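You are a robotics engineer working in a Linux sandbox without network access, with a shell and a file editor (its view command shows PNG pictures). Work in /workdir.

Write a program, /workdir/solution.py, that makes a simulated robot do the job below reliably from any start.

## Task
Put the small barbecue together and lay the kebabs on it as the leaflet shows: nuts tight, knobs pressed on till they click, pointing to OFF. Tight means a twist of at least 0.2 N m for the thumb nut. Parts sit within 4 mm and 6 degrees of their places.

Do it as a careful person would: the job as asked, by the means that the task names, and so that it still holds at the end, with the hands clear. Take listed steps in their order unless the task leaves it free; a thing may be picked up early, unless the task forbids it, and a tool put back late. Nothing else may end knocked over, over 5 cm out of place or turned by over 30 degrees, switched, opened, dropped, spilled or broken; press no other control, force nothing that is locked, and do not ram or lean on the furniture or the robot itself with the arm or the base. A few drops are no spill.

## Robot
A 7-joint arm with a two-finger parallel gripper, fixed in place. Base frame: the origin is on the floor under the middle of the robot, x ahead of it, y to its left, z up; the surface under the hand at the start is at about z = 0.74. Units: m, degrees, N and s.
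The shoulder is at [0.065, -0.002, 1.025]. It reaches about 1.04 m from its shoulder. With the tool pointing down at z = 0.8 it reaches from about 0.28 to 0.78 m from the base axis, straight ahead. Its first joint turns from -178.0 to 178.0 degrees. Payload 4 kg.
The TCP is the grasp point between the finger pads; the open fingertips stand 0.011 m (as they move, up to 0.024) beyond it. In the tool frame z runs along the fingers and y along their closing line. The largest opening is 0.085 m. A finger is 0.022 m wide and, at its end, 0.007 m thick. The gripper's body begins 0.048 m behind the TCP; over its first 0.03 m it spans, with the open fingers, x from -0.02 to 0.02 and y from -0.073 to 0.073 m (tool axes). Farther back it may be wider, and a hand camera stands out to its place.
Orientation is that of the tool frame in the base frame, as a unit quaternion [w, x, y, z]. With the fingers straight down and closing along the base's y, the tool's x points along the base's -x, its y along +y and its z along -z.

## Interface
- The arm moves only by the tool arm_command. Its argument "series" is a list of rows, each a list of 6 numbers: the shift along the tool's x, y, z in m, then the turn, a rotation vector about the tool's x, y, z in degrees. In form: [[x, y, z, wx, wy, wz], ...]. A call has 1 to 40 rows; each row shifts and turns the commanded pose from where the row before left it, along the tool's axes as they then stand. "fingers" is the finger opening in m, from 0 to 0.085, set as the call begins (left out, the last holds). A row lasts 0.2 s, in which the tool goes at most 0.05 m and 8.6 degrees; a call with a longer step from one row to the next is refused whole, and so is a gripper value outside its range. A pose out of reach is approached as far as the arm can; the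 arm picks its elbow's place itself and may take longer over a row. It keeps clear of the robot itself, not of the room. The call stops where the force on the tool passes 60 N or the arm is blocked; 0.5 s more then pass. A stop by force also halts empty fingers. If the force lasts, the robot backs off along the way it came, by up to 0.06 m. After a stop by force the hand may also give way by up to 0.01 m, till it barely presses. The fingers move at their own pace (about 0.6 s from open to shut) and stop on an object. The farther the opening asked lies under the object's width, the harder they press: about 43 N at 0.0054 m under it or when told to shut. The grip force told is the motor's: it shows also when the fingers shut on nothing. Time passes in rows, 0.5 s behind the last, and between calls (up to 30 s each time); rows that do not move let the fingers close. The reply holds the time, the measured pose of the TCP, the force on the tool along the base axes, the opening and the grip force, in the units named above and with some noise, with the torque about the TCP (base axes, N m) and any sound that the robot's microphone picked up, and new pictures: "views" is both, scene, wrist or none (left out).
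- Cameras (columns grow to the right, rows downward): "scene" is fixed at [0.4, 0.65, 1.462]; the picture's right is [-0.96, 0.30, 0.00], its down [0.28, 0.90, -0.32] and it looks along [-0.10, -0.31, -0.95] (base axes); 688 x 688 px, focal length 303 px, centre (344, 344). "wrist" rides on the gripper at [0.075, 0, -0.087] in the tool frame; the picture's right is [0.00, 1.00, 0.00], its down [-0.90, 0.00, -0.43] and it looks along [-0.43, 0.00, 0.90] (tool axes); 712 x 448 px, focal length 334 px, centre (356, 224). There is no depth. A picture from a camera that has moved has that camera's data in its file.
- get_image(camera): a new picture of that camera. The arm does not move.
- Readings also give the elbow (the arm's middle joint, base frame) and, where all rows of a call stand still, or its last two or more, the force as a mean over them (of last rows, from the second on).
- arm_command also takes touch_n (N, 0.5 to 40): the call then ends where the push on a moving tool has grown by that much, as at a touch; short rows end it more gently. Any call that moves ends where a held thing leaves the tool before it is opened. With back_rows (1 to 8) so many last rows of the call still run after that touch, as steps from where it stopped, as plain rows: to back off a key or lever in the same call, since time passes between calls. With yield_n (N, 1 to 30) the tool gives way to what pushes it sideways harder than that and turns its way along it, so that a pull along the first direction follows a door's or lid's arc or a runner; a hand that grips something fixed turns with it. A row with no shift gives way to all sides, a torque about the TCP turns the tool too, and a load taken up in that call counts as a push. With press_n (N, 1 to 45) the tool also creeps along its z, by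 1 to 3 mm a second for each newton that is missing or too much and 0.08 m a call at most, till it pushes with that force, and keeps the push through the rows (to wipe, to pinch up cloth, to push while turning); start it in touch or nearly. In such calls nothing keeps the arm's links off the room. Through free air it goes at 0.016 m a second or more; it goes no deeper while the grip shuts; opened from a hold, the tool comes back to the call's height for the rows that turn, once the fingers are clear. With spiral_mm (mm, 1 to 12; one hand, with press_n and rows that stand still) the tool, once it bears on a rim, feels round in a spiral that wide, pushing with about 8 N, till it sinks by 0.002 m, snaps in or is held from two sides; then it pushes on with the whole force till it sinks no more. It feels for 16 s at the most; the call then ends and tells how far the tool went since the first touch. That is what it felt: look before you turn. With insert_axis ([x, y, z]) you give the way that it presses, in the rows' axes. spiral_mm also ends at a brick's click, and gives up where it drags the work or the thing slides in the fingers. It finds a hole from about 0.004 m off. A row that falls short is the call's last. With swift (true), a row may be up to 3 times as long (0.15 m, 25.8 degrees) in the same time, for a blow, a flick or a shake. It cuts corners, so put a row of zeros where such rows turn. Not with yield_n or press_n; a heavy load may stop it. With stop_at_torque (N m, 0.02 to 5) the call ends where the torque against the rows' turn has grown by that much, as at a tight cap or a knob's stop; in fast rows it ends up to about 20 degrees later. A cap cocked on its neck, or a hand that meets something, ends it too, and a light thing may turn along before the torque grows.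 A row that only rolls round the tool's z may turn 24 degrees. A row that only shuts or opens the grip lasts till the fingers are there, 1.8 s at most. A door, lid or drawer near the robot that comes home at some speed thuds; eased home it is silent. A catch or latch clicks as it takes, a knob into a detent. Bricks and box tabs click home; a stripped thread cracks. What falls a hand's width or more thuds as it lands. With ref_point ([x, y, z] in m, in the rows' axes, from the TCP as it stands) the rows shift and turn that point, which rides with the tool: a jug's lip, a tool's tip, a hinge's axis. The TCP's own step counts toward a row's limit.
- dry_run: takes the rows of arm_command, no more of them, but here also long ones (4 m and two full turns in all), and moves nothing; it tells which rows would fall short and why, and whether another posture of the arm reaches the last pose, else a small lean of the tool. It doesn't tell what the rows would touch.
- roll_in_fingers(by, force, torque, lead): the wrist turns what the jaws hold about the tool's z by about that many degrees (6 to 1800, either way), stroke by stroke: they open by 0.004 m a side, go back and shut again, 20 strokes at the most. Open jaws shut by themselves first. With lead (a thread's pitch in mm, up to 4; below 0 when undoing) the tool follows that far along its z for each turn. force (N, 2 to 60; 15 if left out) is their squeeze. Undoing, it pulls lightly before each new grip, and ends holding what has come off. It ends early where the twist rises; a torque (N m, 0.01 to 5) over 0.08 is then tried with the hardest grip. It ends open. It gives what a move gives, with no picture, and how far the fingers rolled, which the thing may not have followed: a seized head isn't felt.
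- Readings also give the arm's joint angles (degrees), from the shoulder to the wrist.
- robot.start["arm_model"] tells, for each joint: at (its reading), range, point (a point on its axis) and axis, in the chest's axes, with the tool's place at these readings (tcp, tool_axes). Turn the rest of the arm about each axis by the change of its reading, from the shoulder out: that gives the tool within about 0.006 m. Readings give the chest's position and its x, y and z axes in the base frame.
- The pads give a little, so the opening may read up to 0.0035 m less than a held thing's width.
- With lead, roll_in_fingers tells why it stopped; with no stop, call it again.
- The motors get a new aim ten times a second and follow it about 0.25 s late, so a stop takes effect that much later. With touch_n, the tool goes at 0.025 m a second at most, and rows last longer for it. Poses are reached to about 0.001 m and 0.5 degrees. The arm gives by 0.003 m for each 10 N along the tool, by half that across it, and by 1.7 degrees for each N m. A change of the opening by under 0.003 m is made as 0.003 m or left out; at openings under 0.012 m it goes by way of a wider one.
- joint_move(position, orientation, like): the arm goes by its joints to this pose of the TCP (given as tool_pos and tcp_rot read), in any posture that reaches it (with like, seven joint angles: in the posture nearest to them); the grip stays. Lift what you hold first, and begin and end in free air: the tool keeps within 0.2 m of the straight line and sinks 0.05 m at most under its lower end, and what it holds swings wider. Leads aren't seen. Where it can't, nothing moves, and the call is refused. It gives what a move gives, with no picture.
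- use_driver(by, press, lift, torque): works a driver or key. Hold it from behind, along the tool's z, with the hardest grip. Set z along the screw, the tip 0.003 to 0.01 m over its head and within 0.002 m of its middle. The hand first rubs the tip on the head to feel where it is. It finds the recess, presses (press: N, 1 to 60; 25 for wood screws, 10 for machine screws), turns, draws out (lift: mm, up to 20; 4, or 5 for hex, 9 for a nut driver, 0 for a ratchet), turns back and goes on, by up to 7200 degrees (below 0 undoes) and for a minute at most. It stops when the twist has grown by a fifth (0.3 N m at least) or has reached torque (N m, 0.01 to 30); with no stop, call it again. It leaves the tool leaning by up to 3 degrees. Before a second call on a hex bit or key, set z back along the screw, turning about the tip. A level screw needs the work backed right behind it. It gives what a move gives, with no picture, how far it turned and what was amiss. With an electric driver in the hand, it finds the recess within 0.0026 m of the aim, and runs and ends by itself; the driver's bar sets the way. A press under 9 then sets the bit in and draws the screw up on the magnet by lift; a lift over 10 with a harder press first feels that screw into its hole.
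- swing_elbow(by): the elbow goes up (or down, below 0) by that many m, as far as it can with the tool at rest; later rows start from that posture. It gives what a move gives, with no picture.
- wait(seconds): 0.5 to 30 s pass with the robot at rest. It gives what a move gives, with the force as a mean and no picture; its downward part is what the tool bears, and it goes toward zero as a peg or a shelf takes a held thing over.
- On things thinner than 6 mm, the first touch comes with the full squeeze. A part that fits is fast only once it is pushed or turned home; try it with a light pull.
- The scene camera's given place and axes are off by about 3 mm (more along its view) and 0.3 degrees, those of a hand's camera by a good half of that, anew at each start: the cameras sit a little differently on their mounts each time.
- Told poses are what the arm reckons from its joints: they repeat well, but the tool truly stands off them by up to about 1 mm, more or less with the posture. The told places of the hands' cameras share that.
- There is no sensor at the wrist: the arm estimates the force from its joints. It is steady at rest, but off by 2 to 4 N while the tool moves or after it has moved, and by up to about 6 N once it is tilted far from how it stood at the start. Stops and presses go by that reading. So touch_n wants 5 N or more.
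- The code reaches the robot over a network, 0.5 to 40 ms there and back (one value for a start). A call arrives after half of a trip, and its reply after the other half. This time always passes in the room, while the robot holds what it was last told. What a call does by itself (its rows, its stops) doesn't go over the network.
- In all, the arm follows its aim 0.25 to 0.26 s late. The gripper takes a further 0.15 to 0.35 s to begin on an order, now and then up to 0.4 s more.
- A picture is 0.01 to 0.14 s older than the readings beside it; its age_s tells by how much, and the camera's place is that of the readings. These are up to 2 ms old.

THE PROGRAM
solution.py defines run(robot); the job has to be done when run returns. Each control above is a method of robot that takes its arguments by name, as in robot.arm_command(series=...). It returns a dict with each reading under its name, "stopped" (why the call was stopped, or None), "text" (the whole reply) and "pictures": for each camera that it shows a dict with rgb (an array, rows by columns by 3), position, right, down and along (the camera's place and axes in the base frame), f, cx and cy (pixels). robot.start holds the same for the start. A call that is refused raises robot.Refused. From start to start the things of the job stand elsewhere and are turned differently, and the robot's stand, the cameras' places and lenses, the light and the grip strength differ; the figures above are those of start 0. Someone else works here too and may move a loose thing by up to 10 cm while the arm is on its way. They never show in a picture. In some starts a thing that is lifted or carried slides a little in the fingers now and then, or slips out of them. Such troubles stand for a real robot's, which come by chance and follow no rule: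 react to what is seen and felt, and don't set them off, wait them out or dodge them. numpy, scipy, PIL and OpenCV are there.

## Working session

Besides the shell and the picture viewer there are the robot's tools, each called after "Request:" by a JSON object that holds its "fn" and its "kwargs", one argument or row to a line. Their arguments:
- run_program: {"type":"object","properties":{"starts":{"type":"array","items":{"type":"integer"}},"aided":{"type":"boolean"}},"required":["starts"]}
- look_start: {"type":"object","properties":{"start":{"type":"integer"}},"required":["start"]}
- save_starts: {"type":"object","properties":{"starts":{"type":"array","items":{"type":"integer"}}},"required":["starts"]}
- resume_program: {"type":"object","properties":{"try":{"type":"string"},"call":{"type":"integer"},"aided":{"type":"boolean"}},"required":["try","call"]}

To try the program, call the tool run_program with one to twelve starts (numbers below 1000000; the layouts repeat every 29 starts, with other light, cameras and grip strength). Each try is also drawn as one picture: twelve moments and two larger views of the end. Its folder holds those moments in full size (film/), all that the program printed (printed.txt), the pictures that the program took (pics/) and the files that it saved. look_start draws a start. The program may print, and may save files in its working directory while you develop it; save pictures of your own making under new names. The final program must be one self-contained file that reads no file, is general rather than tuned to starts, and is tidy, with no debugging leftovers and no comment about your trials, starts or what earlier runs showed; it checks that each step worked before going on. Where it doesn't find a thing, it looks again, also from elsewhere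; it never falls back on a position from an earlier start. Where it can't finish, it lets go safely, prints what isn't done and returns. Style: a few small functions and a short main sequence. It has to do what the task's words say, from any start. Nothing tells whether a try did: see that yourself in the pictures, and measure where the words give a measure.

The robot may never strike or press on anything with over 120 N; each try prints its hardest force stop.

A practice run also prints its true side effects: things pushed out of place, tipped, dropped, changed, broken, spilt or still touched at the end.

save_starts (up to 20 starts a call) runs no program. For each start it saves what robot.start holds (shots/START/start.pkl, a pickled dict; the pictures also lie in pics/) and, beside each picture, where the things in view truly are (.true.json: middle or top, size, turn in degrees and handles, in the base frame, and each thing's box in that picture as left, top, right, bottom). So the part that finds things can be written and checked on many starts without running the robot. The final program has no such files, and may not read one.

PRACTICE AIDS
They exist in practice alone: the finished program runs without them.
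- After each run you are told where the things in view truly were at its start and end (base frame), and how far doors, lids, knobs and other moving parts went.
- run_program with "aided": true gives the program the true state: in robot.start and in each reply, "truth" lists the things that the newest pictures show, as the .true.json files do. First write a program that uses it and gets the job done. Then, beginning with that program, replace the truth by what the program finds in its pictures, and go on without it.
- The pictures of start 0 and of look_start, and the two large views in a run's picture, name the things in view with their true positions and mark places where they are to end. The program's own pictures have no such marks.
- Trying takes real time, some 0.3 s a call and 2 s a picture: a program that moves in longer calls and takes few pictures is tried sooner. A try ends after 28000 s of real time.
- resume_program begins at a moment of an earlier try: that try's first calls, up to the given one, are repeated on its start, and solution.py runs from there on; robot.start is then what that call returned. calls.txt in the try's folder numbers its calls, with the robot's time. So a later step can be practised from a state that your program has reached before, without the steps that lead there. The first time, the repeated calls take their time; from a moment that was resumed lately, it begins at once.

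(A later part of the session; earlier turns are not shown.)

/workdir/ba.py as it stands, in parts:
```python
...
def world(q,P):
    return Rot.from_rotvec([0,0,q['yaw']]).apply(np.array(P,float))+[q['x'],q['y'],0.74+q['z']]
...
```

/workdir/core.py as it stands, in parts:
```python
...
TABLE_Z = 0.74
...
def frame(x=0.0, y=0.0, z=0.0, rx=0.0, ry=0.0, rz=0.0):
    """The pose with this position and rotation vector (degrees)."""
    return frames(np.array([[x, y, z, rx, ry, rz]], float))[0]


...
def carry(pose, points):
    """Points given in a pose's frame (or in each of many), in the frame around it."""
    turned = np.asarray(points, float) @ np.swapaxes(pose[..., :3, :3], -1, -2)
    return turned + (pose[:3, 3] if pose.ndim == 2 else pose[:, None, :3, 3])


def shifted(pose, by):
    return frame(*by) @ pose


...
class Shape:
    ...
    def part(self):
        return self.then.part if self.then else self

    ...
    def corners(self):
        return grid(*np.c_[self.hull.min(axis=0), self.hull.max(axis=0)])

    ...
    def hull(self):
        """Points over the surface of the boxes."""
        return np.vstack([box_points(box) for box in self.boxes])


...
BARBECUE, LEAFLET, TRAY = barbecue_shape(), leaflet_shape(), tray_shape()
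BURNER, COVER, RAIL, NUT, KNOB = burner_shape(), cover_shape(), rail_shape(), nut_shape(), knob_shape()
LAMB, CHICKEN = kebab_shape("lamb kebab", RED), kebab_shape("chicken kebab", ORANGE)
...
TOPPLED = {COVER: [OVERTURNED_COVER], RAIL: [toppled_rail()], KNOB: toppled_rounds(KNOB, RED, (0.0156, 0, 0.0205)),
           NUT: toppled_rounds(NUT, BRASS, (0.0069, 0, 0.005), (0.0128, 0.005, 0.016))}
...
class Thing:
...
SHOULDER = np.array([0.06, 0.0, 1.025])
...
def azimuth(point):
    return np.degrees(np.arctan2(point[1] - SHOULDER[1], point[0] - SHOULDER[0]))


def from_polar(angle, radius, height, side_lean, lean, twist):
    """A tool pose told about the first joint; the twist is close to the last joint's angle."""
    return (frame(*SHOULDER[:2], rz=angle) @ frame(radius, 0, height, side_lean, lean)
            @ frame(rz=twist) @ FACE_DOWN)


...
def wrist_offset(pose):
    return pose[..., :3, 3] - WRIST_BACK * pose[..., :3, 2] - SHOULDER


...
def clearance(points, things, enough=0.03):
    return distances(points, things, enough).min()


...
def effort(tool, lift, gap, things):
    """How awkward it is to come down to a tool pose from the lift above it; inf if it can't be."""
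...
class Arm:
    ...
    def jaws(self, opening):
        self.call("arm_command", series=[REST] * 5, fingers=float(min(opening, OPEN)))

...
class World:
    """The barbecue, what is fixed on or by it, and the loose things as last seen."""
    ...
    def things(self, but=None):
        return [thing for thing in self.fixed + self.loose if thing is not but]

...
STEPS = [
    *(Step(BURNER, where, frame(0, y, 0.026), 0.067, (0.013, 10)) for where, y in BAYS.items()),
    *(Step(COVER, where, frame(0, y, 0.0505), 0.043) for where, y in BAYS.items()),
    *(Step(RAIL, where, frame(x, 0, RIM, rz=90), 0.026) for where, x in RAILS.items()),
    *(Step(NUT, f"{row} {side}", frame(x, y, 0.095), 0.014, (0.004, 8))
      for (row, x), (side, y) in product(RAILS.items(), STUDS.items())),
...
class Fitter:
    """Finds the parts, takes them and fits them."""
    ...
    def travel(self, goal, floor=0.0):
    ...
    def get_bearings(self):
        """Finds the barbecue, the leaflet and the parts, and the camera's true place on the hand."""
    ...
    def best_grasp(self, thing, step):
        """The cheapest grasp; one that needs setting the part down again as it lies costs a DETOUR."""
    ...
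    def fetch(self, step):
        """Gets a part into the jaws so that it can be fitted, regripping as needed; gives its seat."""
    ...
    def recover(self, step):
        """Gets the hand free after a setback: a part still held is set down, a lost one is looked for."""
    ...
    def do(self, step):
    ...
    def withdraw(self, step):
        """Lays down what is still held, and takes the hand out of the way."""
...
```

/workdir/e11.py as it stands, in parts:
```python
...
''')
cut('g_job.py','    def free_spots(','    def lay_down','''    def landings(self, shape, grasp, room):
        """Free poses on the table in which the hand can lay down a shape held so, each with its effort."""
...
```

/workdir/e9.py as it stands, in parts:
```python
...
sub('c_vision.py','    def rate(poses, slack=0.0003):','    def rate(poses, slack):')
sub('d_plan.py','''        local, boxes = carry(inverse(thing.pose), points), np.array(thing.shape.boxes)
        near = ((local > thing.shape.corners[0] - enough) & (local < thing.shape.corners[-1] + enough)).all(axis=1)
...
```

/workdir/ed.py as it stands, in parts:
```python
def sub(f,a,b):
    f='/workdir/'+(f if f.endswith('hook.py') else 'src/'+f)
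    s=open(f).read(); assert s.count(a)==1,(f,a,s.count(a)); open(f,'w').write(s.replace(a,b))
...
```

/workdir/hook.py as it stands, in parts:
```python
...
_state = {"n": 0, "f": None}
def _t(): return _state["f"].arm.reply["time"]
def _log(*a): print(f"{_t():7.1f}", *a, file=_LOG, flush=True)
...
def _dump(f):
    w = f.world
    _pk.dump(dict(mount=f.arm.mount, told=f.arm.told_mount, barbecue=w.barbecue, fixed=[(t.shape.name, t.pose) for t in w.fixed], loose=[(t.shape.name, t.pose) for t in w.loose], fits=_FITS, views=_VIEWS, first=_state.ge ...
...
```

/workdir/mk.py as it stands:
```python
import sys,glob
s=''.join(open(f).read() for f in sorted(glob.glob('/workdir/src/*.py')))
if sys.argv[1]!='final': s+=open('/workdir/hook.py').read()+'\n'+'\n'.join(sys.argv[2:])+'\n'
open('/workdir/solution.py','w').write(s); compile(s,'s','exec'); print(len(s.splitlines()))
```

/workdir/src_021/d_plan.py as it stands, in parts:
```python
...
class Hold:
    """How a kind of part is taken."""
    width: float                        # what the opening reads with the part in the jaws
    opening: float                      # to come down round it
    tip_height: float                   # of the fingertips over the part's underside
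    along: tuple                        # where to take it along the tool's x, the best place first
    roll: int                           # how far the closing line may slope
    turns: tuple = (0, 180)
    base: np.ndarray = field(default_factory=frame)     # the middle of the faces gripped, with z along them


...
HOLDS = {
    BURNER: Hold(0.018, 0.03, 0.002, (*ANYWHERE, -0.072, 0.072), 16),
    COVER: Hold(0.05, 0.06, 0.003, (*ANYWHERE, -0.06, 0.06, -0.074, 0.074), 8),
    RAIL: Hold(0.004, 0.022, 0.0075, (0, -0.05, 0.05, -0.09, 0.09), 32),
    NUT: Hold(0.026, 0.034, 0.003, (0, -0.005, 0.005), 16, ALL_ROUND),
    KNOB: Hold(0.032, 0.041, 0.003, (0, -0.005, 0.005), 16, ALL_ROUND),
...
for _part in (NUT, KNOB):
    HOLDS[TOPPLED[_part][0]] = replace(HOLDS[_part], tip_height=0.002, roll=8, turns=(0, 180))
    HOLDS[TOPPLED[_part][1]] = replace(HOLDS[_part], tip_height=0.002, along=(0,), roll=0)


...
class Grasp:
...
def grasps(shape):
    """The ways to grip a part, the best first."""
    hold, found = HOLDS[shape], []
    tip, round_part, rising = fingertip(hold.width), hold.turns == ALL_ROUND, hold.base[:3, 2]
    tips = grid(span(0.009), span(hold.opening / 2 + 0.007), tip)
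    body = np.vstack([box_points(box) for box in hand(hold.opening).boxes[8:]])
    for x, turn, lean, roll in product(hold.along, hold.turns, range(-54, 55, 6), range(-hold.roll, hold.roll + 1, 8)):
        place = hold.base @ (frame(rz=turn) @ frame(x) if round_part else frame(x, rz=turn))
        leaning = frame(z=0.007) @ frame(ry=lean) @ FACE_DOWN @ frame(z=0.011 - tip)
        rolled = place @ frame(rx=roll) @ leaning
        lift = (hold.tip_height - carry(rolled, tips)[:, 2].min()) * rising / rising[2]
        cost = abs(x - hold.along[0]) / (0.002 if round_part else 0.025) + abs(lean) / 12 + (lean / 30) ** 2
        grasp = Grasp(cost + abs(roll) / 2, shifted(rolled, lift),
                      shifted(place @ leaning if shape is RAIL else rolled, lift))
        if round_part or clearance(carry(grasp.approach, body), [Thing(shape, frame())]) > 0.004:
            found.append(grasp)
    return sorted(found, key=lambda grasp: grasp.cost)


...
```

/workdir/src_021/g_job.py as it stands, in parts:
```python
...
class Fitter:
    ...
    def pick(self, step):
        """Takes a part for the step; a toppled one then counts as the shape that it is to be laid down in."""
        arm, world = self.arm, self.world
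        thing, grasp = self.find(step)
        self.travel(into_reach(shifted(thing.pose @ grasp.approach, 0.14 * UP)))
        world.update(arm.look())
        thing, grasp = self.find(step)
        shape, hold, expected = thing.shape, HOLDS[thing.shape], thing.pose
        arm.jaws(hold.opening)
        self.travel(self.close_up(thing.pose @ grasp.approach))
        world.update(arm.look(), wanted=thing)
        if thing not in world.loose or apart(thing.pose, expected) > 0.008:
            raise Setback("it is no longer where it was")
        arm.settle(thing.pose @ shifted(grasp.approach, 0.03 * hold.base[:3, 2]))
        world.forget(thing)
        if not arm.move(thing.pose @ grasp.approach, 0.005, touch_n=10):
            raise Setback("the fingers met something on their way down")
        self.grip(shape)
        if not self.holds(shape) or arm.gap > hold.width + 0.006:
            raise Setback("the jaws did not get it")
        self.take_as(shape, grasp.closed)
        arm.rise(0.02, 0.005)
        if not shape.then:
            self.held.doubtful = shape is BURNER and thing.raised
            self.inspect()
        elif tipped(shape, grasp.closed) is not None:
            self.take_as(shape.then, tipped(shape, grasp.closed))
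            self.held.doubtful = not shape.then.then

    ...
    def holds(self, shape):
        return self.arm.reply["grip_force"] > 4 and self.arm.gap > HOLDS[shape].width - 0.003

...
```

View /workdir/runs/022_start152/film.png

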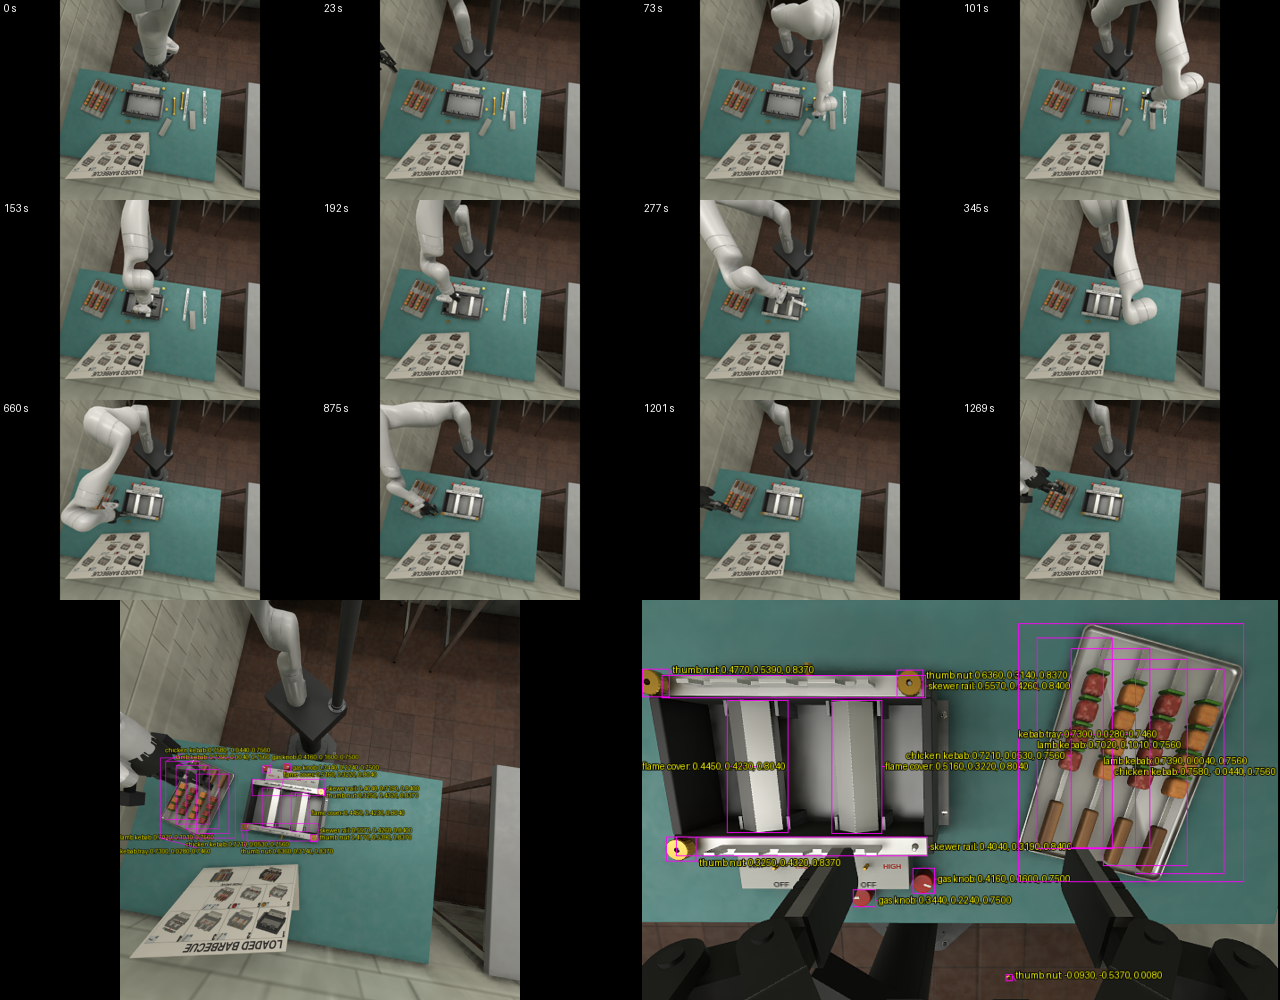

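```bash
cd /workdir && cat > t26.py <<'E'
# share of toppled round parts near / in the barbecue that have a grasp
from dev import *
rng=np.random.default_rng(0)
w=World(); w.barbecue=frame(.4622,.2785,.74,rz=38.9); w.fixed=[Thing(BARBECUE,w.barbecue),Thing(LEAFLET,w.barbecue@frame(.24,0,0))]+[Thing(s.shape,w.barbecue@s.seat) for s in STEPS[:6]]
f=Fitter.__new__(Fitter); f.world=w
for shape in (TOPPLED[NUT][0],TOPPLED[NUT][1],NUT,TOPPLED[KNOB][0],TOPPLED[KNOB][1],KNOB):
  for where in ('near','panel','inside'):
    ok=[];t0=time.time()
    while len(ok)<30:
        x,y=rng.uniform(-.24,.17),rng.uniform(-.23,.23)
        z={'near':0,'inside':.018,'panel':.0401}[where]
        if where=='inside' and (abs(x)>.08 or abs(y)>.148): continue
        if where=='panel' and (not -.17<x<-.11 or abs(y)>.115): continue
        t=Thing(shape,w.barbecue@frame(x,y,z,rz=rng.uniform(0,360)))
        c=clearance(carry(t.pose,shape.hull[shape.hull[:,2]>.005]*.9),w.fixed,.1)
        if c<.0005 or c>.05: continue
        ok.append(f.best_grasp(t,STEPS[9] if shape.part is NUT else STEPS[10])[0]<np.inf)
    print(shape.name,where,round(np.mean(ok),2),round((time.time()-t0)/30,2))
E
python3 t26.py
```

```text
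thumb nut on its side near 0.67 0.02
thumb nut on its side panel 0.83 0.07
thumb nut on its side inside 0.0 0.01
thumb nut overturned near 0.97 0.06
thumb nut overturned panel 0.97 0.18
thumb nut overturned inside 0.4 0.04
thumb nut near 1.0 0.37
thumb nut panel 1.0 0.67
thumb nut inside 0.67 0.42
gas knob on its side near 0.83 0.02
gas knob on its side panel 0.7 0.06
gas knob on its side inside 0.1 0.02
gas knob overturned near 1.0 0.06
gas knob overturned panel 0.97 0.16
gas knob overturned inside 0.27 0.04
gas knob near 1.0 0.85
gas knob panel 1.0 1.18
gas knob inside 0.77 0.58
```

```bash
cd /workdir && python3 - <<'E'
from ed import *
sub('d_plan.py','''    HOLDS[TOPPLED[_part][0]] = replace(HOLDS[_part], tip_height=0.002, roll=8, turns=(0, 180))
    HOLDS[TOPPLED[_part][1]] = replace(HOLDS[_part], tip_height=0.002, along=(0,), roll=0)
''','''    _side, _over = TOPPLED[_part]
    HOLDS[_over] = replace(HOLDS[_part], tip_height=0.002, along=(0,))
    HOLDS[_side] = replace(HOLDS[_part], tip_height=0.002, width=_part.corners[-1, 2], turns=tuple(range(0, 360, 45)))
''')
sub('d_plan.py',"    width: float                        # what the opening reads with the part in the jaws","    width: float                        # the least that the opening reads with the part in the jaws")
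sub('d_plan.py','''        grasp = Grasp(cost + abs(roll) / 2, shifted(rolled, lift),
''','''        grasp = Grasp(cost + abs(roll) / 2 + (0 if round_part else turn % 90 / 6), shifted(rolled, lift),
''')
sub('g_job.py',"if not self.holds(shape) or arm.gap > hold.width + 0.006:","if not self.holds(shape) or (arm.gap > hold.width + 0.006 and not shape.then):")
E
python3 t26.py
```

```text
thumb nut on its side near 0.97 0.09
thumb nut on its side panel 0.93 0.18
thumb nut on its side inside 0.4 0.1
thumb nut overturned near 0.97 0.14
thumb nut overturned panel 1.0 0.4
thumb nut overturned inside 0.67 0.16
thumb nut near 1.0 0.37
thumb nut panel 1.0 0.66
thumb nut inside 0.67 0.42
gas knob on its side near 1.0 0.1
gas knob on its side panel 0.97 0.17
gas knob on its side inside 0.5 0.1
gas knob overturned near 1.0 0.13
gas knob overturned panel 1.0 0.34
gas knob overturned inside 0.53 0.16
gas knob near 1.0 0.86
gas knob panel 1.0 1.2
gas knob inside 0.77 0.59
```

```bash
cd /workdir && cat > x_drop2.py <<'E'
def _drop(f, step, rng):
    """practice only: let the part fall from about the carrying height near where it was taken"""
    f.fetch(step); w, arm = f.world, f.arm
    rnd = step.shape in (NUT, KNOB)
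    for _ in range(300):
        pol = arm.polar + np.array([rng.normal() * 3, abs(rng.normal()) * .05 * rnd, rng.uniform(.03, .08) if rnd else rng.uniform(.07, .11), *rng.normal(size=2) * (22 if rnd else 14 if step.shape not in (LAMB, CHICKEN) else 4), rng.normal() * 8])
        p = from_polar(*pol); part = carry(p @ f.held.pose, step.shape.hull)
        if effort(p, .03, arm.gap + .02, w.things()) < 4 and clearance(part, w.things()) > .02 and part[:, 2].min() > TABLE_Z + .02 and azimuth(wrist_offset(p) + SHOULDER) < max(60, azimuth(wrist_offset(arm.pose) + SHOULDER)): break
    else: return
    f.travel(p); arm.jaws(arm.gap + .015); arm.jaws(0.001); _log("DROPPED", step.shape.name, _state["n"])
    f.recover(step)
_run_topple = _run
def _run(robot):
    key = int(robot.start["pictures"]["wrist"]["rgb"].sum())
    if key % 3 == 0: print("topple"); return _run_topple(robot)
    f = Fitter(robot); f.get_bearings(); rng = np.random.default_rng(key)
    for step in STEPS:
        try:
            try: _drop(f, step, rng)
            except Setback as e: print("drop:", e); f.recover(step)
            f.do(step)
        except (Setback, DeadEnd) as e:
            print("DEAD", _t(), step.where, step.shape.name, e); _log("DEAD"); f.withdraw(step); _dump(f); f.world.upset.discard(step.shape)
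            if step.shape is RAIL: return
E
python3 mk.py dev "$(cat x_topple.py)" "$(cat x_drop2.py)" '_state["limit"]=4000'
```

```text
1975
```

Request:
{"fn": "run_program", "kwargs": {
  "starts": [157,158,159,160,161,162,163,164],
  "aided": true
}}

```text
start 157: the program ran to its end; ended at 933 s after 533 calls; force stops 0; side effects: none; picture: runs/023_start157/film.png
truly, at the start (base frame, m): burner tube middle [0.628, 0.078, 0.75], turned -127.0 degrees; flame cover middle [0.791, -0.038, 0.754], turned -132.0 degrees; burner tube middle [0.632, 0.007, 0.75], turned -129.0 degrees; flame cover middle [0.852, -0.18, 0.754], turned 51.0 degrees; skewer rail middle [0.831, 0.186, 0.755], turned -69.0 degrees; skewer rail middle [0.738, 0.09, 0.755], turned -38.0 degrees; lamb kebab middle [0.254, -0.554, 0.756], turned -127.0 degrees; lamb kebab middle [0.317, -0.472, 0.756], turned -127.0 degrees; chicken kebab middle [0.222, -0.596, 0.756], turned -127.0 degrees; chicken kebab middle [0.285, -0.513, 0.756], turned -127.0 degrees; gas knob middle [0.259, -0.306, 0.75], turned 87.0 degrees; gas knob middle [0.448, -0.463, 0.75], turned -159.0 degrees; thumb nut middle [0.542, -0.479, 0.748], turned 130.0 degrees; thumb nut middle [0.723, -0.301, 0.748], turned -29.0 degrees; kebab tray middle [0.27, -0.534, 0.746], turned -127.0 degrees
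truly, at the end (base frame, m): flame cover middle [0.591, -0.207, 0.804], turned -128.0 degrees; flame cover middle [0.514, -0.303, 0.804], turned 52.0 degrees; skewer rail middle [0.73, 0.167, 0.747], turned -66.0 degrees; skewer rail middle [0.625, -0.313, 0.84], turned 52.0 degrees; lamb kebab middle [0.254, -0.554, 0.756], turned -127.0 degrees; lamb kebab middle [0.317, -0.472, 0.756], turned -127.0 degrees; chicken kebab middle [0.222, -0.596, 0.756], turned -127.0 degrees; chicken kebab middle [0.285, -0.513, 0.756], turned -127.0 degrees; gas knob middle [0.259, -0.306, 0.75], turned 87.0 degrees; gas knob middle [0.448, -0.463, 0.75], turned -159.0 degrees; thumb nut middle [0.542, -0.479, 0.748], turned 130.0 degrees; thumb nut middle [0.723, -0.301, 0.748], turned -29.0 degrees
drop: stopped in row 4: the held thing left the tool; the commanded pose is now the measured one
drop: stopped in row 5: the held thing left the tool; the commanded pose is now the measured one
skewer rail, front: the jaws did not get it
skewer rail, front: the jaws did not get it
skewer rail, front: the jaws did not get it
skewer rail, front: the jaws did not get it
skewer rail, front: the jaws did not get it
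skewer rail, front: the jaws did not get it
skewer rail, front: the jaws did not get it
skewer rail, front: the jaws did not get it
DEAD 928.9 front skewer rail the front skewer rail could not be fitted
sim 933.3 real 1146 cpu 57 MB 258

start 158: the program ran to its end; ended at 1549 s after 860 calls; force stops 0; side effects: none; picture: runs/023_start158/film.png
truly, at the start (base frame, m): burner tube middle [0.392, 0.239, 0.75], turned -97.0 degrees; flame cover middle [0.71, -0.036, 0.754], turned -173.0 degrees; burner tube middle [0.378, 0.14, 0.75], turned -49.0 degrees; flame cover middle [0.613, 0.153, 0.754], turned -100.0 degrees; skewer rail middle [0.581, 0.43, 0.755], turned -168.0 degrees; skewer rail middle [0.646, 0.301, 0.755], turned 13.0 degrees; lamb kebab middle [0.492, -0.531, 0.756], turned -101.0 degrees; lamb kebab middle [0.511, -0.429, 0.756], turned -101.0 degrees; chicken kebab middle [0.483, -0.583, 0.756], turned -101.0 degrees; chicken kebab middle [0.502, -0.48, 0.756], turned -101.0 degrees; gas knob middle [0.734, -0.28, 0.75], turned 157.0 degrees; gas knob middle [0.603, -0.316, 0.75], turned -140.0 degrees; thumb nut middle [0.311, -0.108, 0.748], turned -55.0 degrees; thumb nut middle [0.425, 0.328, 0.748], turned -136.0 degrees; thumb nut middle [0.67, -0.18, 0.748], turned 107.0 degrees; thumb nut middle [0.355, -0.238, 0.748], turned 108.0 degrees
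truly, at the end (base frame, m): flame cover middle [0.525, -0.138, 0.804], turned -89.0 degrees; flame cover middle [0.522, -0.016, 0.804], turned -88.0 degrees; skewer rail middle [0.43, -0.08, 0.84], turned 92.0 degrees; skewer rail middle [0.616, -0.074, 0.84], turned -89.0 degrees; lamb kebab middle [0.492, -0.531, 0.756], turned -101.0 degrees; lamb kebab middle [0.511, -0.429, 0.756], turned -101.0 degrees; chicken kebab middle [0.483, -0.583, 0.756], turned -101.0 degrees; chicken kebab middle [0.502, -0.48, 0.756], turned -101.0 degrees; gas knob middle [0.387, -0.143, 0.793], turned -88.0 degrees; gas knob middle [0.384, -0.019, 0.793], turned -89.0 degrees; thumb nut middle [0.434, -0.217, 0.843], turned 42.0 degrees; thumb nut middle [0.62, -0.213, 0.843], turned 78.0 degrees; thumb nut middle [0.613, 0.063, 0.843], turned -59.0 degrees; kebab tray middle [0.497, -0.506, 0.746], turned -101.0 degrees
topple
topple failed thumb nut 180 no thumb nut is found that the hand can take
burner tube, left: the fingers met something on their way down
sim 1548.6 real 1930 cpu 109 MB 276

start 159: the program ran to its end; ended at 2994 s after 1541 calls; force stops 0; side effects: none; picture: runs/023_start159/film.png
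truly, at the start (base frame, m): burner tube middle [0.226, 0.385, 0.75], turned -48.0 degrees; flame cover middle [0.391, 0.459, 0.754], turned -73.0 degrees; burner tube middle [0.271, 0.299, 0.75], turned -91.0 degrees; flame cover middle [0.502, 0.407, 0.754], turned -71.0 degrees; skewer rail middle [0.277, 0.628, 0.755], turned 39.0 degrees; skewer rail middle [0.254, 0.484, 0.755], turned -147.0 degrees; lamb kebab middle [0.79, -0.203, 0.756], turned -50.0 degrees; lamb kebab middle [0.724, -0.123, 0.756], turned -50.0 degrees; chicken kebab middle [0.824, -0.242, 0.756], turned -50.0 degrees; chicken kebab middle [0.757, -0.163, 0.756], turned -50.0 degrees; gas knob middle [0.442, -0.157, 0.75], turned -76.0 degrees; gas knob middle [0.551, -0.107, 0.75], turned 124.0 degrees; thumb nut middle [0.365, 0.348, 0.748], turned 63.0 degrees; thumb nut middle [0.303, 0.081, 0.748], turned -124.0 degrees; thumb nut middle [0.443, -0.042, 0.748], turned -156.0 degrees; thumb nut middle [0.723, 0.158, 0.748], turned -69.0 degrees
truly, at the end (base frame, m): burner tube middle [0.374, 0.365, 0.75], turned 74.0 degrees; flame cover middle [0.117, 0.584, 0.768], turned 84.0 degrees; flame cover middle [0.475, 0.203, 0.804], turned -60.0 degrees; skewer rail middle [0.206, 0.67, 0.747], turned 59.0 degrees; skewer rail middle [0.585, 0.197, 0.84], turned 121.0 degrees; lamb kebab middle [0.79, -0.203, 0.756], turned -50.0 degrees; lamb kebab middle [0.724, -0.123, 0.756], turned -50.0 degrees; chicken kebab middle [0.824, -0.242, 0.756], turned -50.0 degrees; chicken kebab middle [0.757, -0.163, 0.756], turned -50.0 degrees; gas knob middle [0.355, 0.133, 0.793], turned -61.0 degrees; gas knob middle [0.418, 0.026, 0.793], turned -59.0 degrees; thumb nut middle [0.515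, 0.315, 0.843], turned 165.0 degrees; thumb nut middle [0.355, 0.221, 0.843], turned -125.0 degrees; thumb nut middle [0.468, -0.027, 0.748], turned 179.0 degrees; thumb nut middle [0.655, 0.078, 0.843], turned -69.0 degrees
topple
topple failed thumb nut 0 the arm does not reach there
topple failed thumb nut 180 no thumb nut is found that the hand can take
burner tube, left: it is no longer where it was
burner tube, right: the jaws did not get it
DEAD right burner tube no burner tube is found that the hand can take
DEAD right flame cover no flame cover is found that the hand can take
skewer rail, back: the jaws did not get it
DEAD front skewer rail no skewer rail is found that the hand can take
thumb nut, front right: the jaws did not get it
DEAD front right thumb nut no thumb nut is found that the hand can take
gas knob, left: stopped in row 6: the held thing left the tool; the commanded pose is now the measured one
sim 2994.0 real 3719 cpu 358 MB 317

start 160: the program ran to its end; ended at 3679 s after 1663 calls; force stops 0; side effects: none; picture: runs/023_start160/film.png
truly, at the start (base frame, m): burner tube middle [0.046, 0.493, 0.75], turned -44.0 degrees; flame cover middle [0.231, 0.634, 0.754], turned -50.0 degrees; burner tube middle [0.114, 0.446, 0.75], turned -70.0 degrees; flame cover middle [0.277, 0.548, 0.754], turned 134.0 degrees; skewer rail middle [-0.014, 0.742, 0.755], turned 86.0 degrees; skewer rail middle [0.13, 0.652, 0.755], turned 38.0 degrees; lamb kebab middle [0.703, 0.098, 0.756], turned -43.0 degrees; lamb kebab middle [0.627, 0.169, 0.756], turned -43.0 degrees; chicken kebab middle [0.741, 0.063, 0.756], turned -43.0 degrees; chicken kebab middle [0.665, 0.134, 0.756], turned -43.0 degrees; gas knob middle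 [0.376, 0.091, 0.75], turned 127.0 degrees; gas knob middle [0.45, 0.123, 0.75], turned -130.0 degrees; thumb nut middle [0.12, 0.343, 0.748], turned 101.0 degrees; thumb nut middle [0.18, 0.262, 0.748], turned -85.0 degrees; thumb nut middle [0.438, 0.04, 0.748], turned 33.0 degrees; thumb nut middle [0.873, 0.049, 0.748], turned 117.0 degrees
truly, at the end (base frame, m): flame cover middle [0.347, 0.402, 0.804], turned -47.0 degrees; flame cover middle [0.432, 0.311, 0.804], turned 133.0 degrees; skewer rail middle [0.457, 0.419, 0.84], turned 133.0 degrees; skewer rail middle [0.145, 0.704, 0.747], turned 34.0 degrees; lamb kebab middle [0.703, 0.098, 0.756], turned -43.0 degrees; lamb kebab middle [0.627, 0.169, 0.756], turned -43.0 degrees; chicken kebab middle [0.741, 0.063, 0.756], turned -43.0 degrees; chicken kebab middle [0.665, 0.134, 0.756], turned -43.0 degrees; thumb nut middle [0.873, 0.049, 0.748], turned 117.0 degrees
drop: it is no longer where it was
drop: the jaws did not get it
DEAD 3675.0 front skewer rail no skewer rail is found that the hand can take
sim 3679.2 real 3947 cpu 140 MB 289

start 161: the program ran to its end; ended at 1425 s after 758 calls; force stops 0; side effects: none; picture: runs/023_start161/film.png
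truly, at the start (base frame, m): burner tube middle [0.537, 0.29, 0.75], turned -110.0 degrees; flame cover middle [0.611, 0.201, 0.754], turned -105.0 degrees; burner tube middle [0.406, 0.228, 0.75], turned -85.0 degrees; flame cover middle [0.59, 0.116, 0.754], turned -94.0 degrees; skewer rail middle [0.527, 0.364, 0.755], turned -12.0 degrees; skewer rail middle [0.523, 0.483, 0.755], turned -40.0 degrees; lamb kebab middle [0.386, -0.45, 0.756], turned -99.0 degrees; lamb kebab middle [0.403, -0.348, 0.756], turned -99.0 degrees; chicken kebab middle [0.378, -0.502, 0.756], turned -99.0 degrees; chicken kebab middle [0.395, -0.399, 0.756], turned -99.0 degrees; gas knob middle [0.255, -0.153, 0.75], turned -16.0 degrees; gas knob middle [0.276, -0.047, 0.75], turned 24.0 degrees; thumb nut middle [0.367, 0.146, 0.748], turned -72.0 degrees; thumb nut middle [0.319, 0.065, 0.748], turned 134.0 degrees; thumb nut middle [0.293, 0.016, 0.748], turned -118.0 degrees; thumb nut middle [0.661, -0.14, 0.748], turned -80.0 degrees
truly, at the end (base frame, m): flame cover middle [0.495, -0.037, 0.804], turned -104.0 degrees; burner tube middle [0.409, 0.261, 0.819], turned 40.0 degrees; flame cover middle [0.467, -0.157, 0.804], turned -103.0 degrees; skewer rail middle [0.39, -0.075, 0.84], turned 77.0 degrees; skewer rail middle [0.571, -0.119, 0.84], turned 77.0 degrees; lamb kebab middle [0.386, -0.45, 0.756], turned -99.0 degrees; lamb kebab middle [0.403, -0.348, 0.756], turned -99.0 degrees; chicken kebab middle [0.379, -0.493, 0.756], turned -94.0 degrees; chicken kebab middle [0.395, -0.399, 0.756], turned -99.0 degrees; gas knob middle [0.361, -0.005, 0.793], turned -104.0 degrees; gas knob middle [0.332, -0.125, 0.793], turned -103.0 degrees; thumb nut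 middle [0.603, 0.016, 0.843], turned -17.0 degrees; thumb nut middle [0.422, 0.059, 0.843], turned -150.0 degrees; thumb nut middle [0.539, -0.253, 0.843], turned -160.0 degrees; thumb nut middle [0.358, -0.21, 0.843], turned -71.0 degrees; kebab tray middle [0.391, -0.425, 0.746], turned -99.0 degrees
topple
topple failed burner tube 270 the arm does not reach there
topple failed flame cover 180 it is no longer where it was
burner tube, right: the arm does not reach there
burner tube, right: the arm does not reach there
burner tube, right: the arm does not reach there
burner tube, right: the arm does not reach there
burner tube, right: the arm does not reach there
burner tube, right: the arm does not reach there
burner tube, right: the arm does not reach there
burner tube, right: the arm does not reach there
DEAD right burner tube the right burner tube could not be fitted
sim 1424.5 real 1870 cpu 156 MB 297

start 162: the program ran to its end; ended at 2065 s after 1066 calls; force stops 0; side effects: none; picture: runs/023_start162/film.png
truly, at the start (base frame, m): burner tube middle [0.122, 0.464, 0.75], turned -39.0 degrees; flame cover middle [0.278, 0.564, 0.754], turned -42.0 degrees; burner tube middle [0.192, 0.341, 0.75], turned 40.0 degrees; flame cover middle [0.356, 0.509, 0.754], turned -46.0 degrees; skewer rail middle [0.112, 0.666, 0.755], turned 51.0 degrees; skewer rail middle [0.148, 0.567, 0.755], turned 46.0 degrees; lamb kebab middle [0.751, -0.031, 0.756], turned -45.0 degrees; lamb kebab middle [0.677, 0.042, 0.756], turned -45.0 degrees; chicken kebab middle [0.788, -0.067, 0.756], turned -45.0 degrees; chicken kebab middle [0.714, 0.005, 0.756], turned -45.0 degrees; gas knob middle [0.448, 0.069, 0.75], turned 71.0 degrees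; gas knob middle [0.506, 0.008, 0.75], turned 141.0 degrees; thumb nut middle [0.229, 0.375, 0.748], turned -177.0 degrees; thumb nut middle [0.184, 0.259, 0.748], turned 5.0 degrees; thumb nut middle [0.706, 0.271, 0.748], turned 39.0 degrees; thumb nut middle [0.575, 0.418, 0.748], turned 72.0 degrees
truly, at the end (base frame, m): flame cover middle [0.314, 0.668, 0.752], turned 27.0 degrees; burner tube middle [0.502, 0.256, 0.776], turned 133.0 degrees; flame cover middle [0.417, 0.345, 0.804], turned -47.0 degrees; skewer rail middle [0.393, 0.237, 0.84], turned -47.0 degrees; skewer rail middle [0.528, 0.365, 0.84], turned -47.0 degrees; lamb kebab middle [0.751, -0.031, 0.756], turned -45.0 degrees; lamb kebab middle [0.677, 0.042, 0.756], turned -45.0 degrees; chicken kebab middle [0.788, -0.067, 0.756], turned -45.0 degrees; chicken kebab middle [0.714, 0.005, 0.756], turned -45.0 degrees; gas knob middle [0.317, 0.252, 0.793], turned -46.0 degrees; gas knob middle [0.402, 0.161, 0.793], turned -48.0 degrees; thumb nut middle [0.622, 0.264, 0.843], turned -149.0 degrees; thumb nut middle [0.487, 0.137, 0.843], turned -178.0 degrees; thumb nut middle [0.433, 0.465, 0.843], turned 86.0 degrees; thumb nut middle [0.298, 0.338, 0.843], turned 143.0 degrees; kebab tray middle [0.732, -0.013, 0.746], turned -45.0 degrees
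topple
burner tube, right: it is no longer where it was
burner tube, right: it is no longer where it was
DEAD right flame cover no flame cover is found that the hand can take
sim 2064.5 real 2557 cpu 156 MB 301

start 163: the program ran to its end; ended at 2166 s after 1132 calls; force stops 0; side effects: none; picture: runs/023_start163/film.png
truly, at the start (base frame, m): burner tube middle [0.037, 0.598, 0.75], turned -42.0 degrees; flame cover middle [0.299, 0.658, 0.754], turned -25.0 degrees; burner tube middle [0.189, 0.49, 0.75], turned -42.0 degrees; flame cover middle [0.475, 0.585, 0.754], turned -136.0 degrees; skewer rail middle [0.018, 0.699, 0.755], turned 59.0 degrees; skewer rail middle [0.122, 0.596, 0.755], turned 48.0 degrees; lamb kebab middle [0.754, 0.051, 0.756], turned -62.0 degrees; lamb kebab middle [0.706, 0.143, 0.756], turned -62.0 degrees; chicken kebab middle [0.778, 0.005, 0.756], turned -62.0 degrees; chicken kebab middle [0.73, 0.097, 0.756], turned -62.0 degrees; gas knob middle [0.658, 0.275, 0.75], turned 52.0 degrees; gas knob middle [0.344, 0.203, 0.75], turned 106.0 degrees; thumb nut middle [0.162, 0.37, 0.748], turned -176.0 degrees; thumb nut middle [0.251, 0.296, 0.748], turned -56.0 degrees; thumb nut middle [0.686, 0.396, 0.748], turned 152.0 degrees; thumb nut middle [0.475, 0.14, 0.748], turned -124.0 degrees
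truly, at the end (base frame, m): flame cover middle [0.358, 0.621, 0.752], turned 46.0 degrees; burner tube middle [0.495, 0.329, 0.776], turned 136.0 degrees; flame cover middle [0.405, 0.415, 0.804], turned 135.0 degrees; skewer rail middle [0.385, 0.306, 0.84], turned -44.0 degrees; skewer rail middle [0.516, 0.439, 0.84], turned -45.0 degrees; lamb kebab middle [0.754, 0.051, 0.756], turned -62.0 degrees; lamb kebab middle [0.706, 0.143, 0.756], turned -62.0 degrees; chicken kebab middle [0.778, 0.005, 0.756], turned -62.0 degrees; chicken kebab middle [0.73, 0.097, 0.756], turned -62.0 degrees; gas knob middle [0.398, 0.23, 0.793], turned -44.0 degrees; gas knob middle [0.309, 0.317, 0.793], turned -44.0 degrees; thumb nut middle [0.287, 0.402, 0.843], turned 149.0 degrees; thumb nut middle [0.484, 0.209, 0.843], turned -100.0 degrees; thumb nut middle [0.614, 0.342, 0.843], turned 138.0 degrees; thumb nut middle [0.417, 0.535, 0.843], turned 80.0 degrees; kebab tray middle [0.742, 0.074, 0.746], turned -62.0 degrees
topple
topple failed thumb nut 180 no thumb nut is found that the hand can take
burner tube, right: the jaws did not get it
flame cover, left: the jaws did not get it
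DEAD right flame cover no flame cover is found that the hand can take
sim 2166.4 real 2689 cpu 168 MB 306

start 164: the program ran to its end; ended at 1014 s after 546 calls; force stops 0; side effects: none; picture: runs/023_start164/film.png
truly, at the start (base frame, m): burner tube middle [0.61, 0.399, 0.75], turned 83.0 degrees; flame cover middle [0.568, 0.496, 0.754], turned -76.0 degrees; burner tube middle [0.372, 0.408, 0.75], turned -82.0 degrees; flame cover middle [0.398, 0.659, 0.754], turned 109.0 degrees; skewer rail middle [0.438, 0.588, 0.755], turned 14.0 degrees; skewer rail middle [0.505, 0.538, 0.755], turned 14.0 degrees; lamb kebab middle [0.663, -0.286, 0.756], turned -73.0 degrees; lamb kebab middle [0.632, -0.187, 0.756], turned -73.0 degrees; chicken kebab middle [0.679, -0.336, 0.756], turned -73.0 degrees; chicken kebab middle [0.648, -0.236, 0.756], turned -73.0 degrees; gas knob middle [0.425, -0.035, 0.75], turned -71.0 degrees; gas knob middle [0.524, -0.054, 0.75], turned -149.0 degrees; thumb nut middle [0.489, 0.416, 0.748], turned 59.0 degrees; thumb nut middle [0.294, 0.481, 0.748], turned 87.0 degrees; thumb nut middle [0.747, 0.176, 0.748], turned -103.0 degrees; thumb nut middle [0.437, -0.084, 0.748], turned 92.0 degrees
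truly, at the end (base frame, m): burner tube middle [0.791, 0.0, 0.819], turned 43.0 degrees; flame cover middle [0.568, 0.496, 0.754], turned -76.0 degrees; burner tube middle [0.573, 0.226, 0.776], turned -76.0 degrees; flame cover middle [0.471, 0.598, 0.761], turned 104.0 degrees; skewer rail middle [0.437, 0.589, 0.755], turned 14.0 degrees; skewer rail middle [0.678, 0.189, 0.84], turned 104.0 degrees; lamb kebab middle [0.663, -0.286, 0.756], turned -73.0 degrees; lamb kebab middle [0.632, -0.187, 0.756], turned -73.0 degrees; chicken kebab middle [0.679, -0.336, 0.756], turned -73.0 degrees; chicken kebab middle [0.648, -0.236, 0.756], turned -73.0 degrees; gas knob middle [0.425, -0.035, 0.75], turned -71.0 degrees; gas knob middle [0.524, -0.054, 0.75], turned -149.0 degrees; thumb nut middle [0.489, 0.416, 0.748], turned 59.0 degrees; thumb nut middle [0.294, 0.481, 0.748], turned 87.0 degrees; thumb nut middle [0.747, 0.176, 0.748], turned -103.0 degrees; thumb nut middle [0.437, -0.084, 0.748], turned 92.0 degrees
drop: it is no longer where it was
DEAD 486.9 right burner tube no grip on the burner tube suits its seat
DEAD 665.4 left flame cover no flame cover is found that the hand can take
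DEAD 793.4 right flame cover no flame cover is found that the hand can take
drop: it is no longer where it was
DEAD 1005.8 front skewer rail no skewer rail is found that the hand can take
sim 1013.7 real 1214 cpu 95 MB 297
```

```bash
cd /workdir && cp -r src src_023 && cat lg.py tt.py sv.py; for s in 157 160 164; do echo == $s; grep -E "DROPPED|DEAD|SETBACK in (pick|set_down|do|find)|laid|  loose" runs/023_start$s/log.txt | cut -c1-200 | head -42; done
```

```text
import sys,re
run=sys.argv[1]; a,b=float(sys.argv[2]),float(sys.argv[3]); keep=sys.argv[4] if len(sys.argv)>4 else '.'
for l in open(f'/workdir/runs/{run}/log.txt'):
    try: t=float(l.split()[0])
    except: continue
    if a<=t<=b and re.search(keep,l):
        l=re.sub(r' j\[.*?\]','',l) if 'J' not in keep else l
        l=re.sub(r'stops so far: \d+ ?','',l).replace('the commanded pose is now the measured one','')
        print(re.sub(r' +',' ',l.replace(', ',',').strip())[:230])
# condensed log with the truth of the part concerned: tt.py RUN t0 t1 partname [regex]
import sys,re,pickle
run,a,b,name=sys.argv[1],float(sys.argv[2]),float(sys.argv[3]),sys.argv[4]; keep=sys.argv[5] if len(sys.argv)>5 else 'found|laid|SETBACK in (pick|line_up|set_down|confirm|insert)|heard|stopped|TOPPLED|loose'
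T=pickle.load(open(f'/workdir/runs/{run}/state.pkl','rb'))['truth']; last=0; old=set()
for l in open(f'/workdir/runs/{run}/log.txt'):
    t=float(l.split()[0]); m=re.search(r'#(\d+)',l)
    if m:
        for n in range(last+1,int(m[1])):
            for x in T.get(n,[]):
                k=(tuple(x['centre']),x.get('tilt'))
                if name in x['name'] and k not in old:
                    old.add(k)
                    if a<=t<=b: print('   T',n,*x['centre'],'yaw',x['yaw'],'tilt',x.get('tilt'),'foot',x['foot_top_z'][0])
        last=int(m[1])
    if a<=t<=b and re.search(keep,l):
        l=re.sub(r' j\[.*?\]','',l); l=re.sub(r'stops so far: \d+ ?|; the commanded.*|the force on the tool ','',l)
        print(re.sub(r' +',' ',l.replace(', ',',').replace('.0,',',').replace('.0]',']').strip())[:190])
# show logged fits: sv.py run scale cols call...
from dev import *
run=sys.argv[1]; k=float(sys.argv[2]); cols=int(sys.argv[3]); S=state(run); ids=wrist_ids(run); out=[];lab=[]
ALL={**BYNAME,**{s.name:s for s in HOLDS},"barbecue":BARBECUE,"leaflet":LEAFLET}
for n in map(int,sys.argv[4:]):
    v=view_of(run,S,n); last={}
    for m,name,p,q,sp,g in S['fits']:
        if m==n and q>last.get(name,(0,-1))[1]+.05: last[name]=(p,q)
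    out.append(draw(v,[(ALL[a],v.camera@p,round(q,2)) for a,(p,q) in last.items()],k)); lab.append(n)
sheet(out,'a',cols,1,lab)
== 157
   76.5 DROPPED burner tube 33
  138.1   loose [('burner tube rolled', [607.0, -1.5, 740.0, 0.0, 0.0, 154.6])]
  173.6   laid burner tube on end [590.0, 60.0, 740.0, 0.0, 0.0, -57.1] [0.0, 0.0, 0.0, 0.0, 0.0, 0.0]
  193.6 SETBACK in set_down stopped in row 4: the held thing left the tool; the commanded pose is now the measured one
  214.7   loose [('burner tube rolled', [581.8, -2.6, 740.0, 0.0, 0.0, 136.9])]
  254.5   laid burner tube on end [630.0, 40.0, 740.0, 0.0, 0.0, 76.7] [0.0, 0.0, 0.0, 0.0, 0.0, 0.0]
  308.8   laid burner tube [130.0, -700.0, 740.0, 0.0, 0.0, 146.8] [0.0, 0.0, 0.0, 0.0, 0.0, 0.0]
  321.2   loose [('burner tube rolled', [130.3, -700.4, 740.0, 0.0, 0.0, 146.7])]
  360.8   laid burner tube on end [160.0, -720.0, 740.0, -0.0, -0.0, -96.7] [0.0, 0.0, 0.0, 0.0, 0.0, 0.0]
  399.3   laid burner tube [100.0, -670.0, 740.0, 0.0, 0.0, 152.1] [0.0, 0.0, 0.0, 0.0, 0.0, 0.0]
  405.6   loose [('burner tube', [99.1, -670.8, 740.0, 0.0, 0.0, 151.3])]
  464.7 DROPPED flame cover 250
  473.9   loose [('flame cover', [849.2, -189.6, 740.0, 0.0, 0.0, 147.1]), ('flame cover', [810.8, -54.9, 740.0, 0.0, 0.0, 149.4])]
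  530.5 DROPPED flame cover 298
  540.7   loose [('flame cover', [854.9, -128.6, 740.0, 0.0, 0.0, 134.3])]
  595.4 DROPPED skewer rail 340
  605.5   loose [('skewer rail', [831.4, 185.5, 740.0, 0.0, 0.0, 111.2]), ('skewer rail', [734.2, 61.8, 740.0, 0.0, 0.0, 137.8])]
  674.1   loose [('skewer rail on its side', [807.3, 201.9, 740.0, 0.0, 0.0, 114.8])]
  688.5 SETBACK in pick the jaws did not get it
  699.2   loose [('skewer rail on its side', [798.2, 197.3, 740.0, 0.0, 0.0, 114.8])]
  714.8 SETBACK in pick the jaws did not get it
  725.2   loose [('skewer rail on its side', [788.7, 192.8, 740.0, 0.0, 0.0, 114.6])]
  738.8 SETBACK in pick the jaws did not get it
  766.0   loose [('skewer rail on its side', [778.9, 188.8, 740.0, 0.0, 0.0, 114.4])]
  768.6   loose [('skewer rail on its side', [778.8, 188.6, 740.0, 0.0, 0.0, 114.3])]
  783.1 SETBACK in pick the jaws did not get it
  794.2   loose [('skewer rail on its side', [769.6, 184.6, 740.0, 0.0, 0.0, 114.1])]
  808.7 SETBACK in pick the jaws did not get it
  835.5   loose [('skewer rail on its side', [760.5, 180.3, 740.0, 0.0, 0.0, 114.3])]
  838.1   loose [('skewer rail on its side', [760.2, 180.2, 740.0, 0.0, 0.0, 114.2])]
  852.5 SETBACK in pick the jaws did not get it
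  863.0   loose [('skewer rail on its side', [750.6, 175.8, 740.0, 0.0, 0.0, 114.1])]
  877.5 SETBACK in pick the jaws did not get it
  904.9   loose [('skewer rail on its side', [741.6, 171.8, 740.0, 0.0, 0.0, 114.1])]
  907.9   loose [('skewer rail on its side', [741.1, 171.4, 740.0, 0.0, 0.0, 114.1])]
  922.3 SETBACK in pick the jaws did not get it
  928.9 DEAD
== 160
  105.9 DROPPED burner tube 45
  127.4   loose [('burner tube', [114.0, 446.2, 740.0, 0.0, 0.0, 20.5]), ('burner tube rolled', [70.7, 509.5, 740.0, 0.0, 0.0, 63.4])]
  207.1   laid burner tube on end [70.0, 470.0, 740.0, 0.0, 0.0, -31.5] [0.0, 0.0, 0.0, 0.0, 0.0, 0.0]
  253.4   laid burner tube [760.0, -120.0, 740.0, -0.0, -0.0, -129.2] [0.0, 0.0, 0.0, 0.0, 0.0, 0.0]
  264.1   loose [('burner tube rolled', [761.2, -120.1, 740.0, 0.0, 0.0, 50.8])]
  300.9   laid burner tube rolled [740.0, -130.0, 740.0, -0.0, -0.0, -126.4] [0.0, 0.0, 0.0, 0.0, 0.0, 0.0]
  340.6   laid burner tube on end [740.0, -140.0, 740.0, 0.0, 0.0, -8.1] [0.0, 0.0, 0.0, 0.0, 0.0, 0.0]
  380.6   laid burner tube [730.0, -140.0, 740.0, -0.0, -0.0, -125.1] [0.0, 0.0, 0.0, 0.0, 0.0, 0.0]
  386.7   loose [('burner tube', [731.3, -140.5, 740.0, 0.0, 0.0, 54.8])]
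  394.5 SETBACK in pick it is no longer where it was
  404.5   loose [('burner tube', [736.0, -52.2, 740.0, 0.0, 0.0, 54.6])]
  460.6 DROPPED flame cover 243
  470.5   loose [('flame cover', [278.0, 548.0, 740.0, 0.0, 0.0, 43.5]), ('flame cover', [244.2, 637.2, 740.0, 0.0, 0.0, 35.6])]
  530.2   laid flame cover [140.0, 490.0, 740.0, 0.0, 0.0, 76.2] [0.0, 0.0, 0.0, 0.0, 0.0, 0.0]
  550.1 DROPPED flame cover 304
  558.8   loose [('flame cover', [136.0, 488.1, 740.0, 0.0, 0.0, 71.2])]
  612.6 DROPPED skewer rail 348
  667.7   loose [('skewer rail on its side', [194.4, 719.1, 740.0, 0.0, 0.0, 35.3])]
  686.8 SETBACK in pick the jaws did not get it
  725.5   loose [('skewer rail on its side', [105.2, 674.8, 740.0, 0.0, 0.0, 34.0])]
  765.5   loose [('skewer rail on its side', [146.9, 702.6, 740.0, 0.0, 0.0, 34.0])]
  796.5   loose [('skewer rail on its side', [105.2, 675.1, 740.0, 0.0, 0.0, 34.0])]
  836.6   loose [('skewer rail on its side', [146.7, 702.9, 740.0, 0.0, 0.0, 34.0])]
  880.8   loose [('skewer rail on its side', [105.2, 674.9, 740.0, 0.0, 0.0, 33.9])]
  920.7   loose [('skewer rail on its side', [146.7, 702.6, 740.0, 0.0, 0.0, 34.0])]
  948.8   loose [('skewer rail on its side', [105.3, 674.9, 740.0, 0.0, 0.0, 34.0])]
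  985.8   loose [('skewer rail on its side', [146.5, 702.9, 740.0, 0.0, 0.0, 34.0])]
 1023.2   loose [('skewer rail on its side', [105.3, 675.0, 740.0, 0.0, 0.0, 34.0])]
 1060.1   loose [('skewer rail on its side', [146.7, 703.0, 740.0, 0.0, 0.0, 34.0])]
 1088.6   loose [('skewer rail on its side', [105.1, 674.7, 740.0, 0.0, 0.0, 34.0])]
 1128.7   loose [('skewer rail on its side', [147.0, 702.8, 740.0, 0.0, 0.0, 34.0])]
 1168.0   loose [('skewer rail on its side', [105.4, 674.8, 740.0, 0.0, 0.0, 34.1])]
 1208.1   loose [('skewer rail on its side', [146.7, 702.9, 740.0, 0.0, 0.0, 34.0])]
 1237.9   loose [('skewer rail on its side', [105.0, 675.0, 740.0, 0.0, 0.0, 34.1])]
 1278.1   loose [('skewer rail on its side', [146.6, 702.9, 740.0, 0.0, 0.0, 34.0])]
 1323.0   loose [('skewer rail on its side', [105.2, 674.9, 740.0, 0.0, 0.0, 34.0])]
 1362.9   loose [('skewer rail on its side', [146.7, 702.9, 740.0, 0.0, 0.0, 34.0])]
 1393.5   loose [('skewer rail on its side', [105.1, 675.0, 740.0, 0.0, 0.0, 34.1])]
 1430.7   loose [('skewer rail on its side', [146.7, 702.8, 740.0, 0.0, 0.0, 34.0])]
 1480.9   loose [('skewer rail on its side', [105.2, 674.7, 740.0, 0.0, 0.0, 33.9])]
 1520.8   loose [('skewer rail on its side', [146.5, 702.8, 740.0, 0.0, 0.0, 34.0])]
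 1549.0   loose [('skewer rail on its side', [105.0, 674.7, 740.0, 0.0, 0.0, 34.0])]
== 164
   63.6 SETBACK in pick it is no longer where it was
  122.9 DROPPED burner tube 66
  137.8   loose [('burner tube rolled', [604.4, 396.8, 740.0, 0.0, 0.0, 26.2])]
  173.8   laid burner tube rolled [780.0, -20.0, 740.0, -0.0, -0.0, -148.1] [0.0, 0.0, 0.0, 0.0, 0.0, 0.0]
  217.2   laid burner tube on end [400.0, 400.0, 740.0, 0.0, 0.0, -15.5] [0.0, 0.0, 0.0, 0.0, 0.0, 0.0]
  258.9   laid burner tube [730.0, -50.0, 740.0, -0.0, -0.0, -162.2] [0.0, 0.0, 0.0, 0.0, 0.0, 0.0]
  270.1   loose [('burner tube rolled', [731.2, -49.7, 740.0, 0.0, 0.0, 18.2])]
  306.6   laid burner tube rolled [730.0, -50.0, 740.0, -0.0, -0.0, -163.1] [0.0, 0.0, 0.0, 0.0, 0.0, 0.0]
  349.6   laid burner tube on end [390.0, 370.0, 740.0, 0.0, 0.0, -6.0] [0.0, 0.0, 0.0, 0.0, 0.0, 0.0]
  390.4   laid burner tube [670.0, 430.0, 740.0, -0.0, -0.0, -169.1] [0.0, 0.0, 0.0, 0.0, 0.0, 0.0]
  405.9   loose [('burner tube rolled', [670.8, 430.6, 740.0, 0.0, 0.0, 11.2])]
  443.7   laid burner tube rolled [730.0, -50.0, 740.0, -0.0, -0.0, -162.1] [0.0, 0.0, 0.0, 0.0, 0.0, 0.0]
  486.9   laid burner tube on end [790.0, 0.0, 740.0, 0.0, 0.0, -46.7] [0.0, 0.0, 0.0, 0.0, 0.0, 0.0]
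  486.9 DEAD
  516.4 DROPPED flame cover 257
  665.4 DEAD
  793.4 DEAD
  807.0 SETBACK in pick it is no longer where it was
 1005.8 DEAD
```

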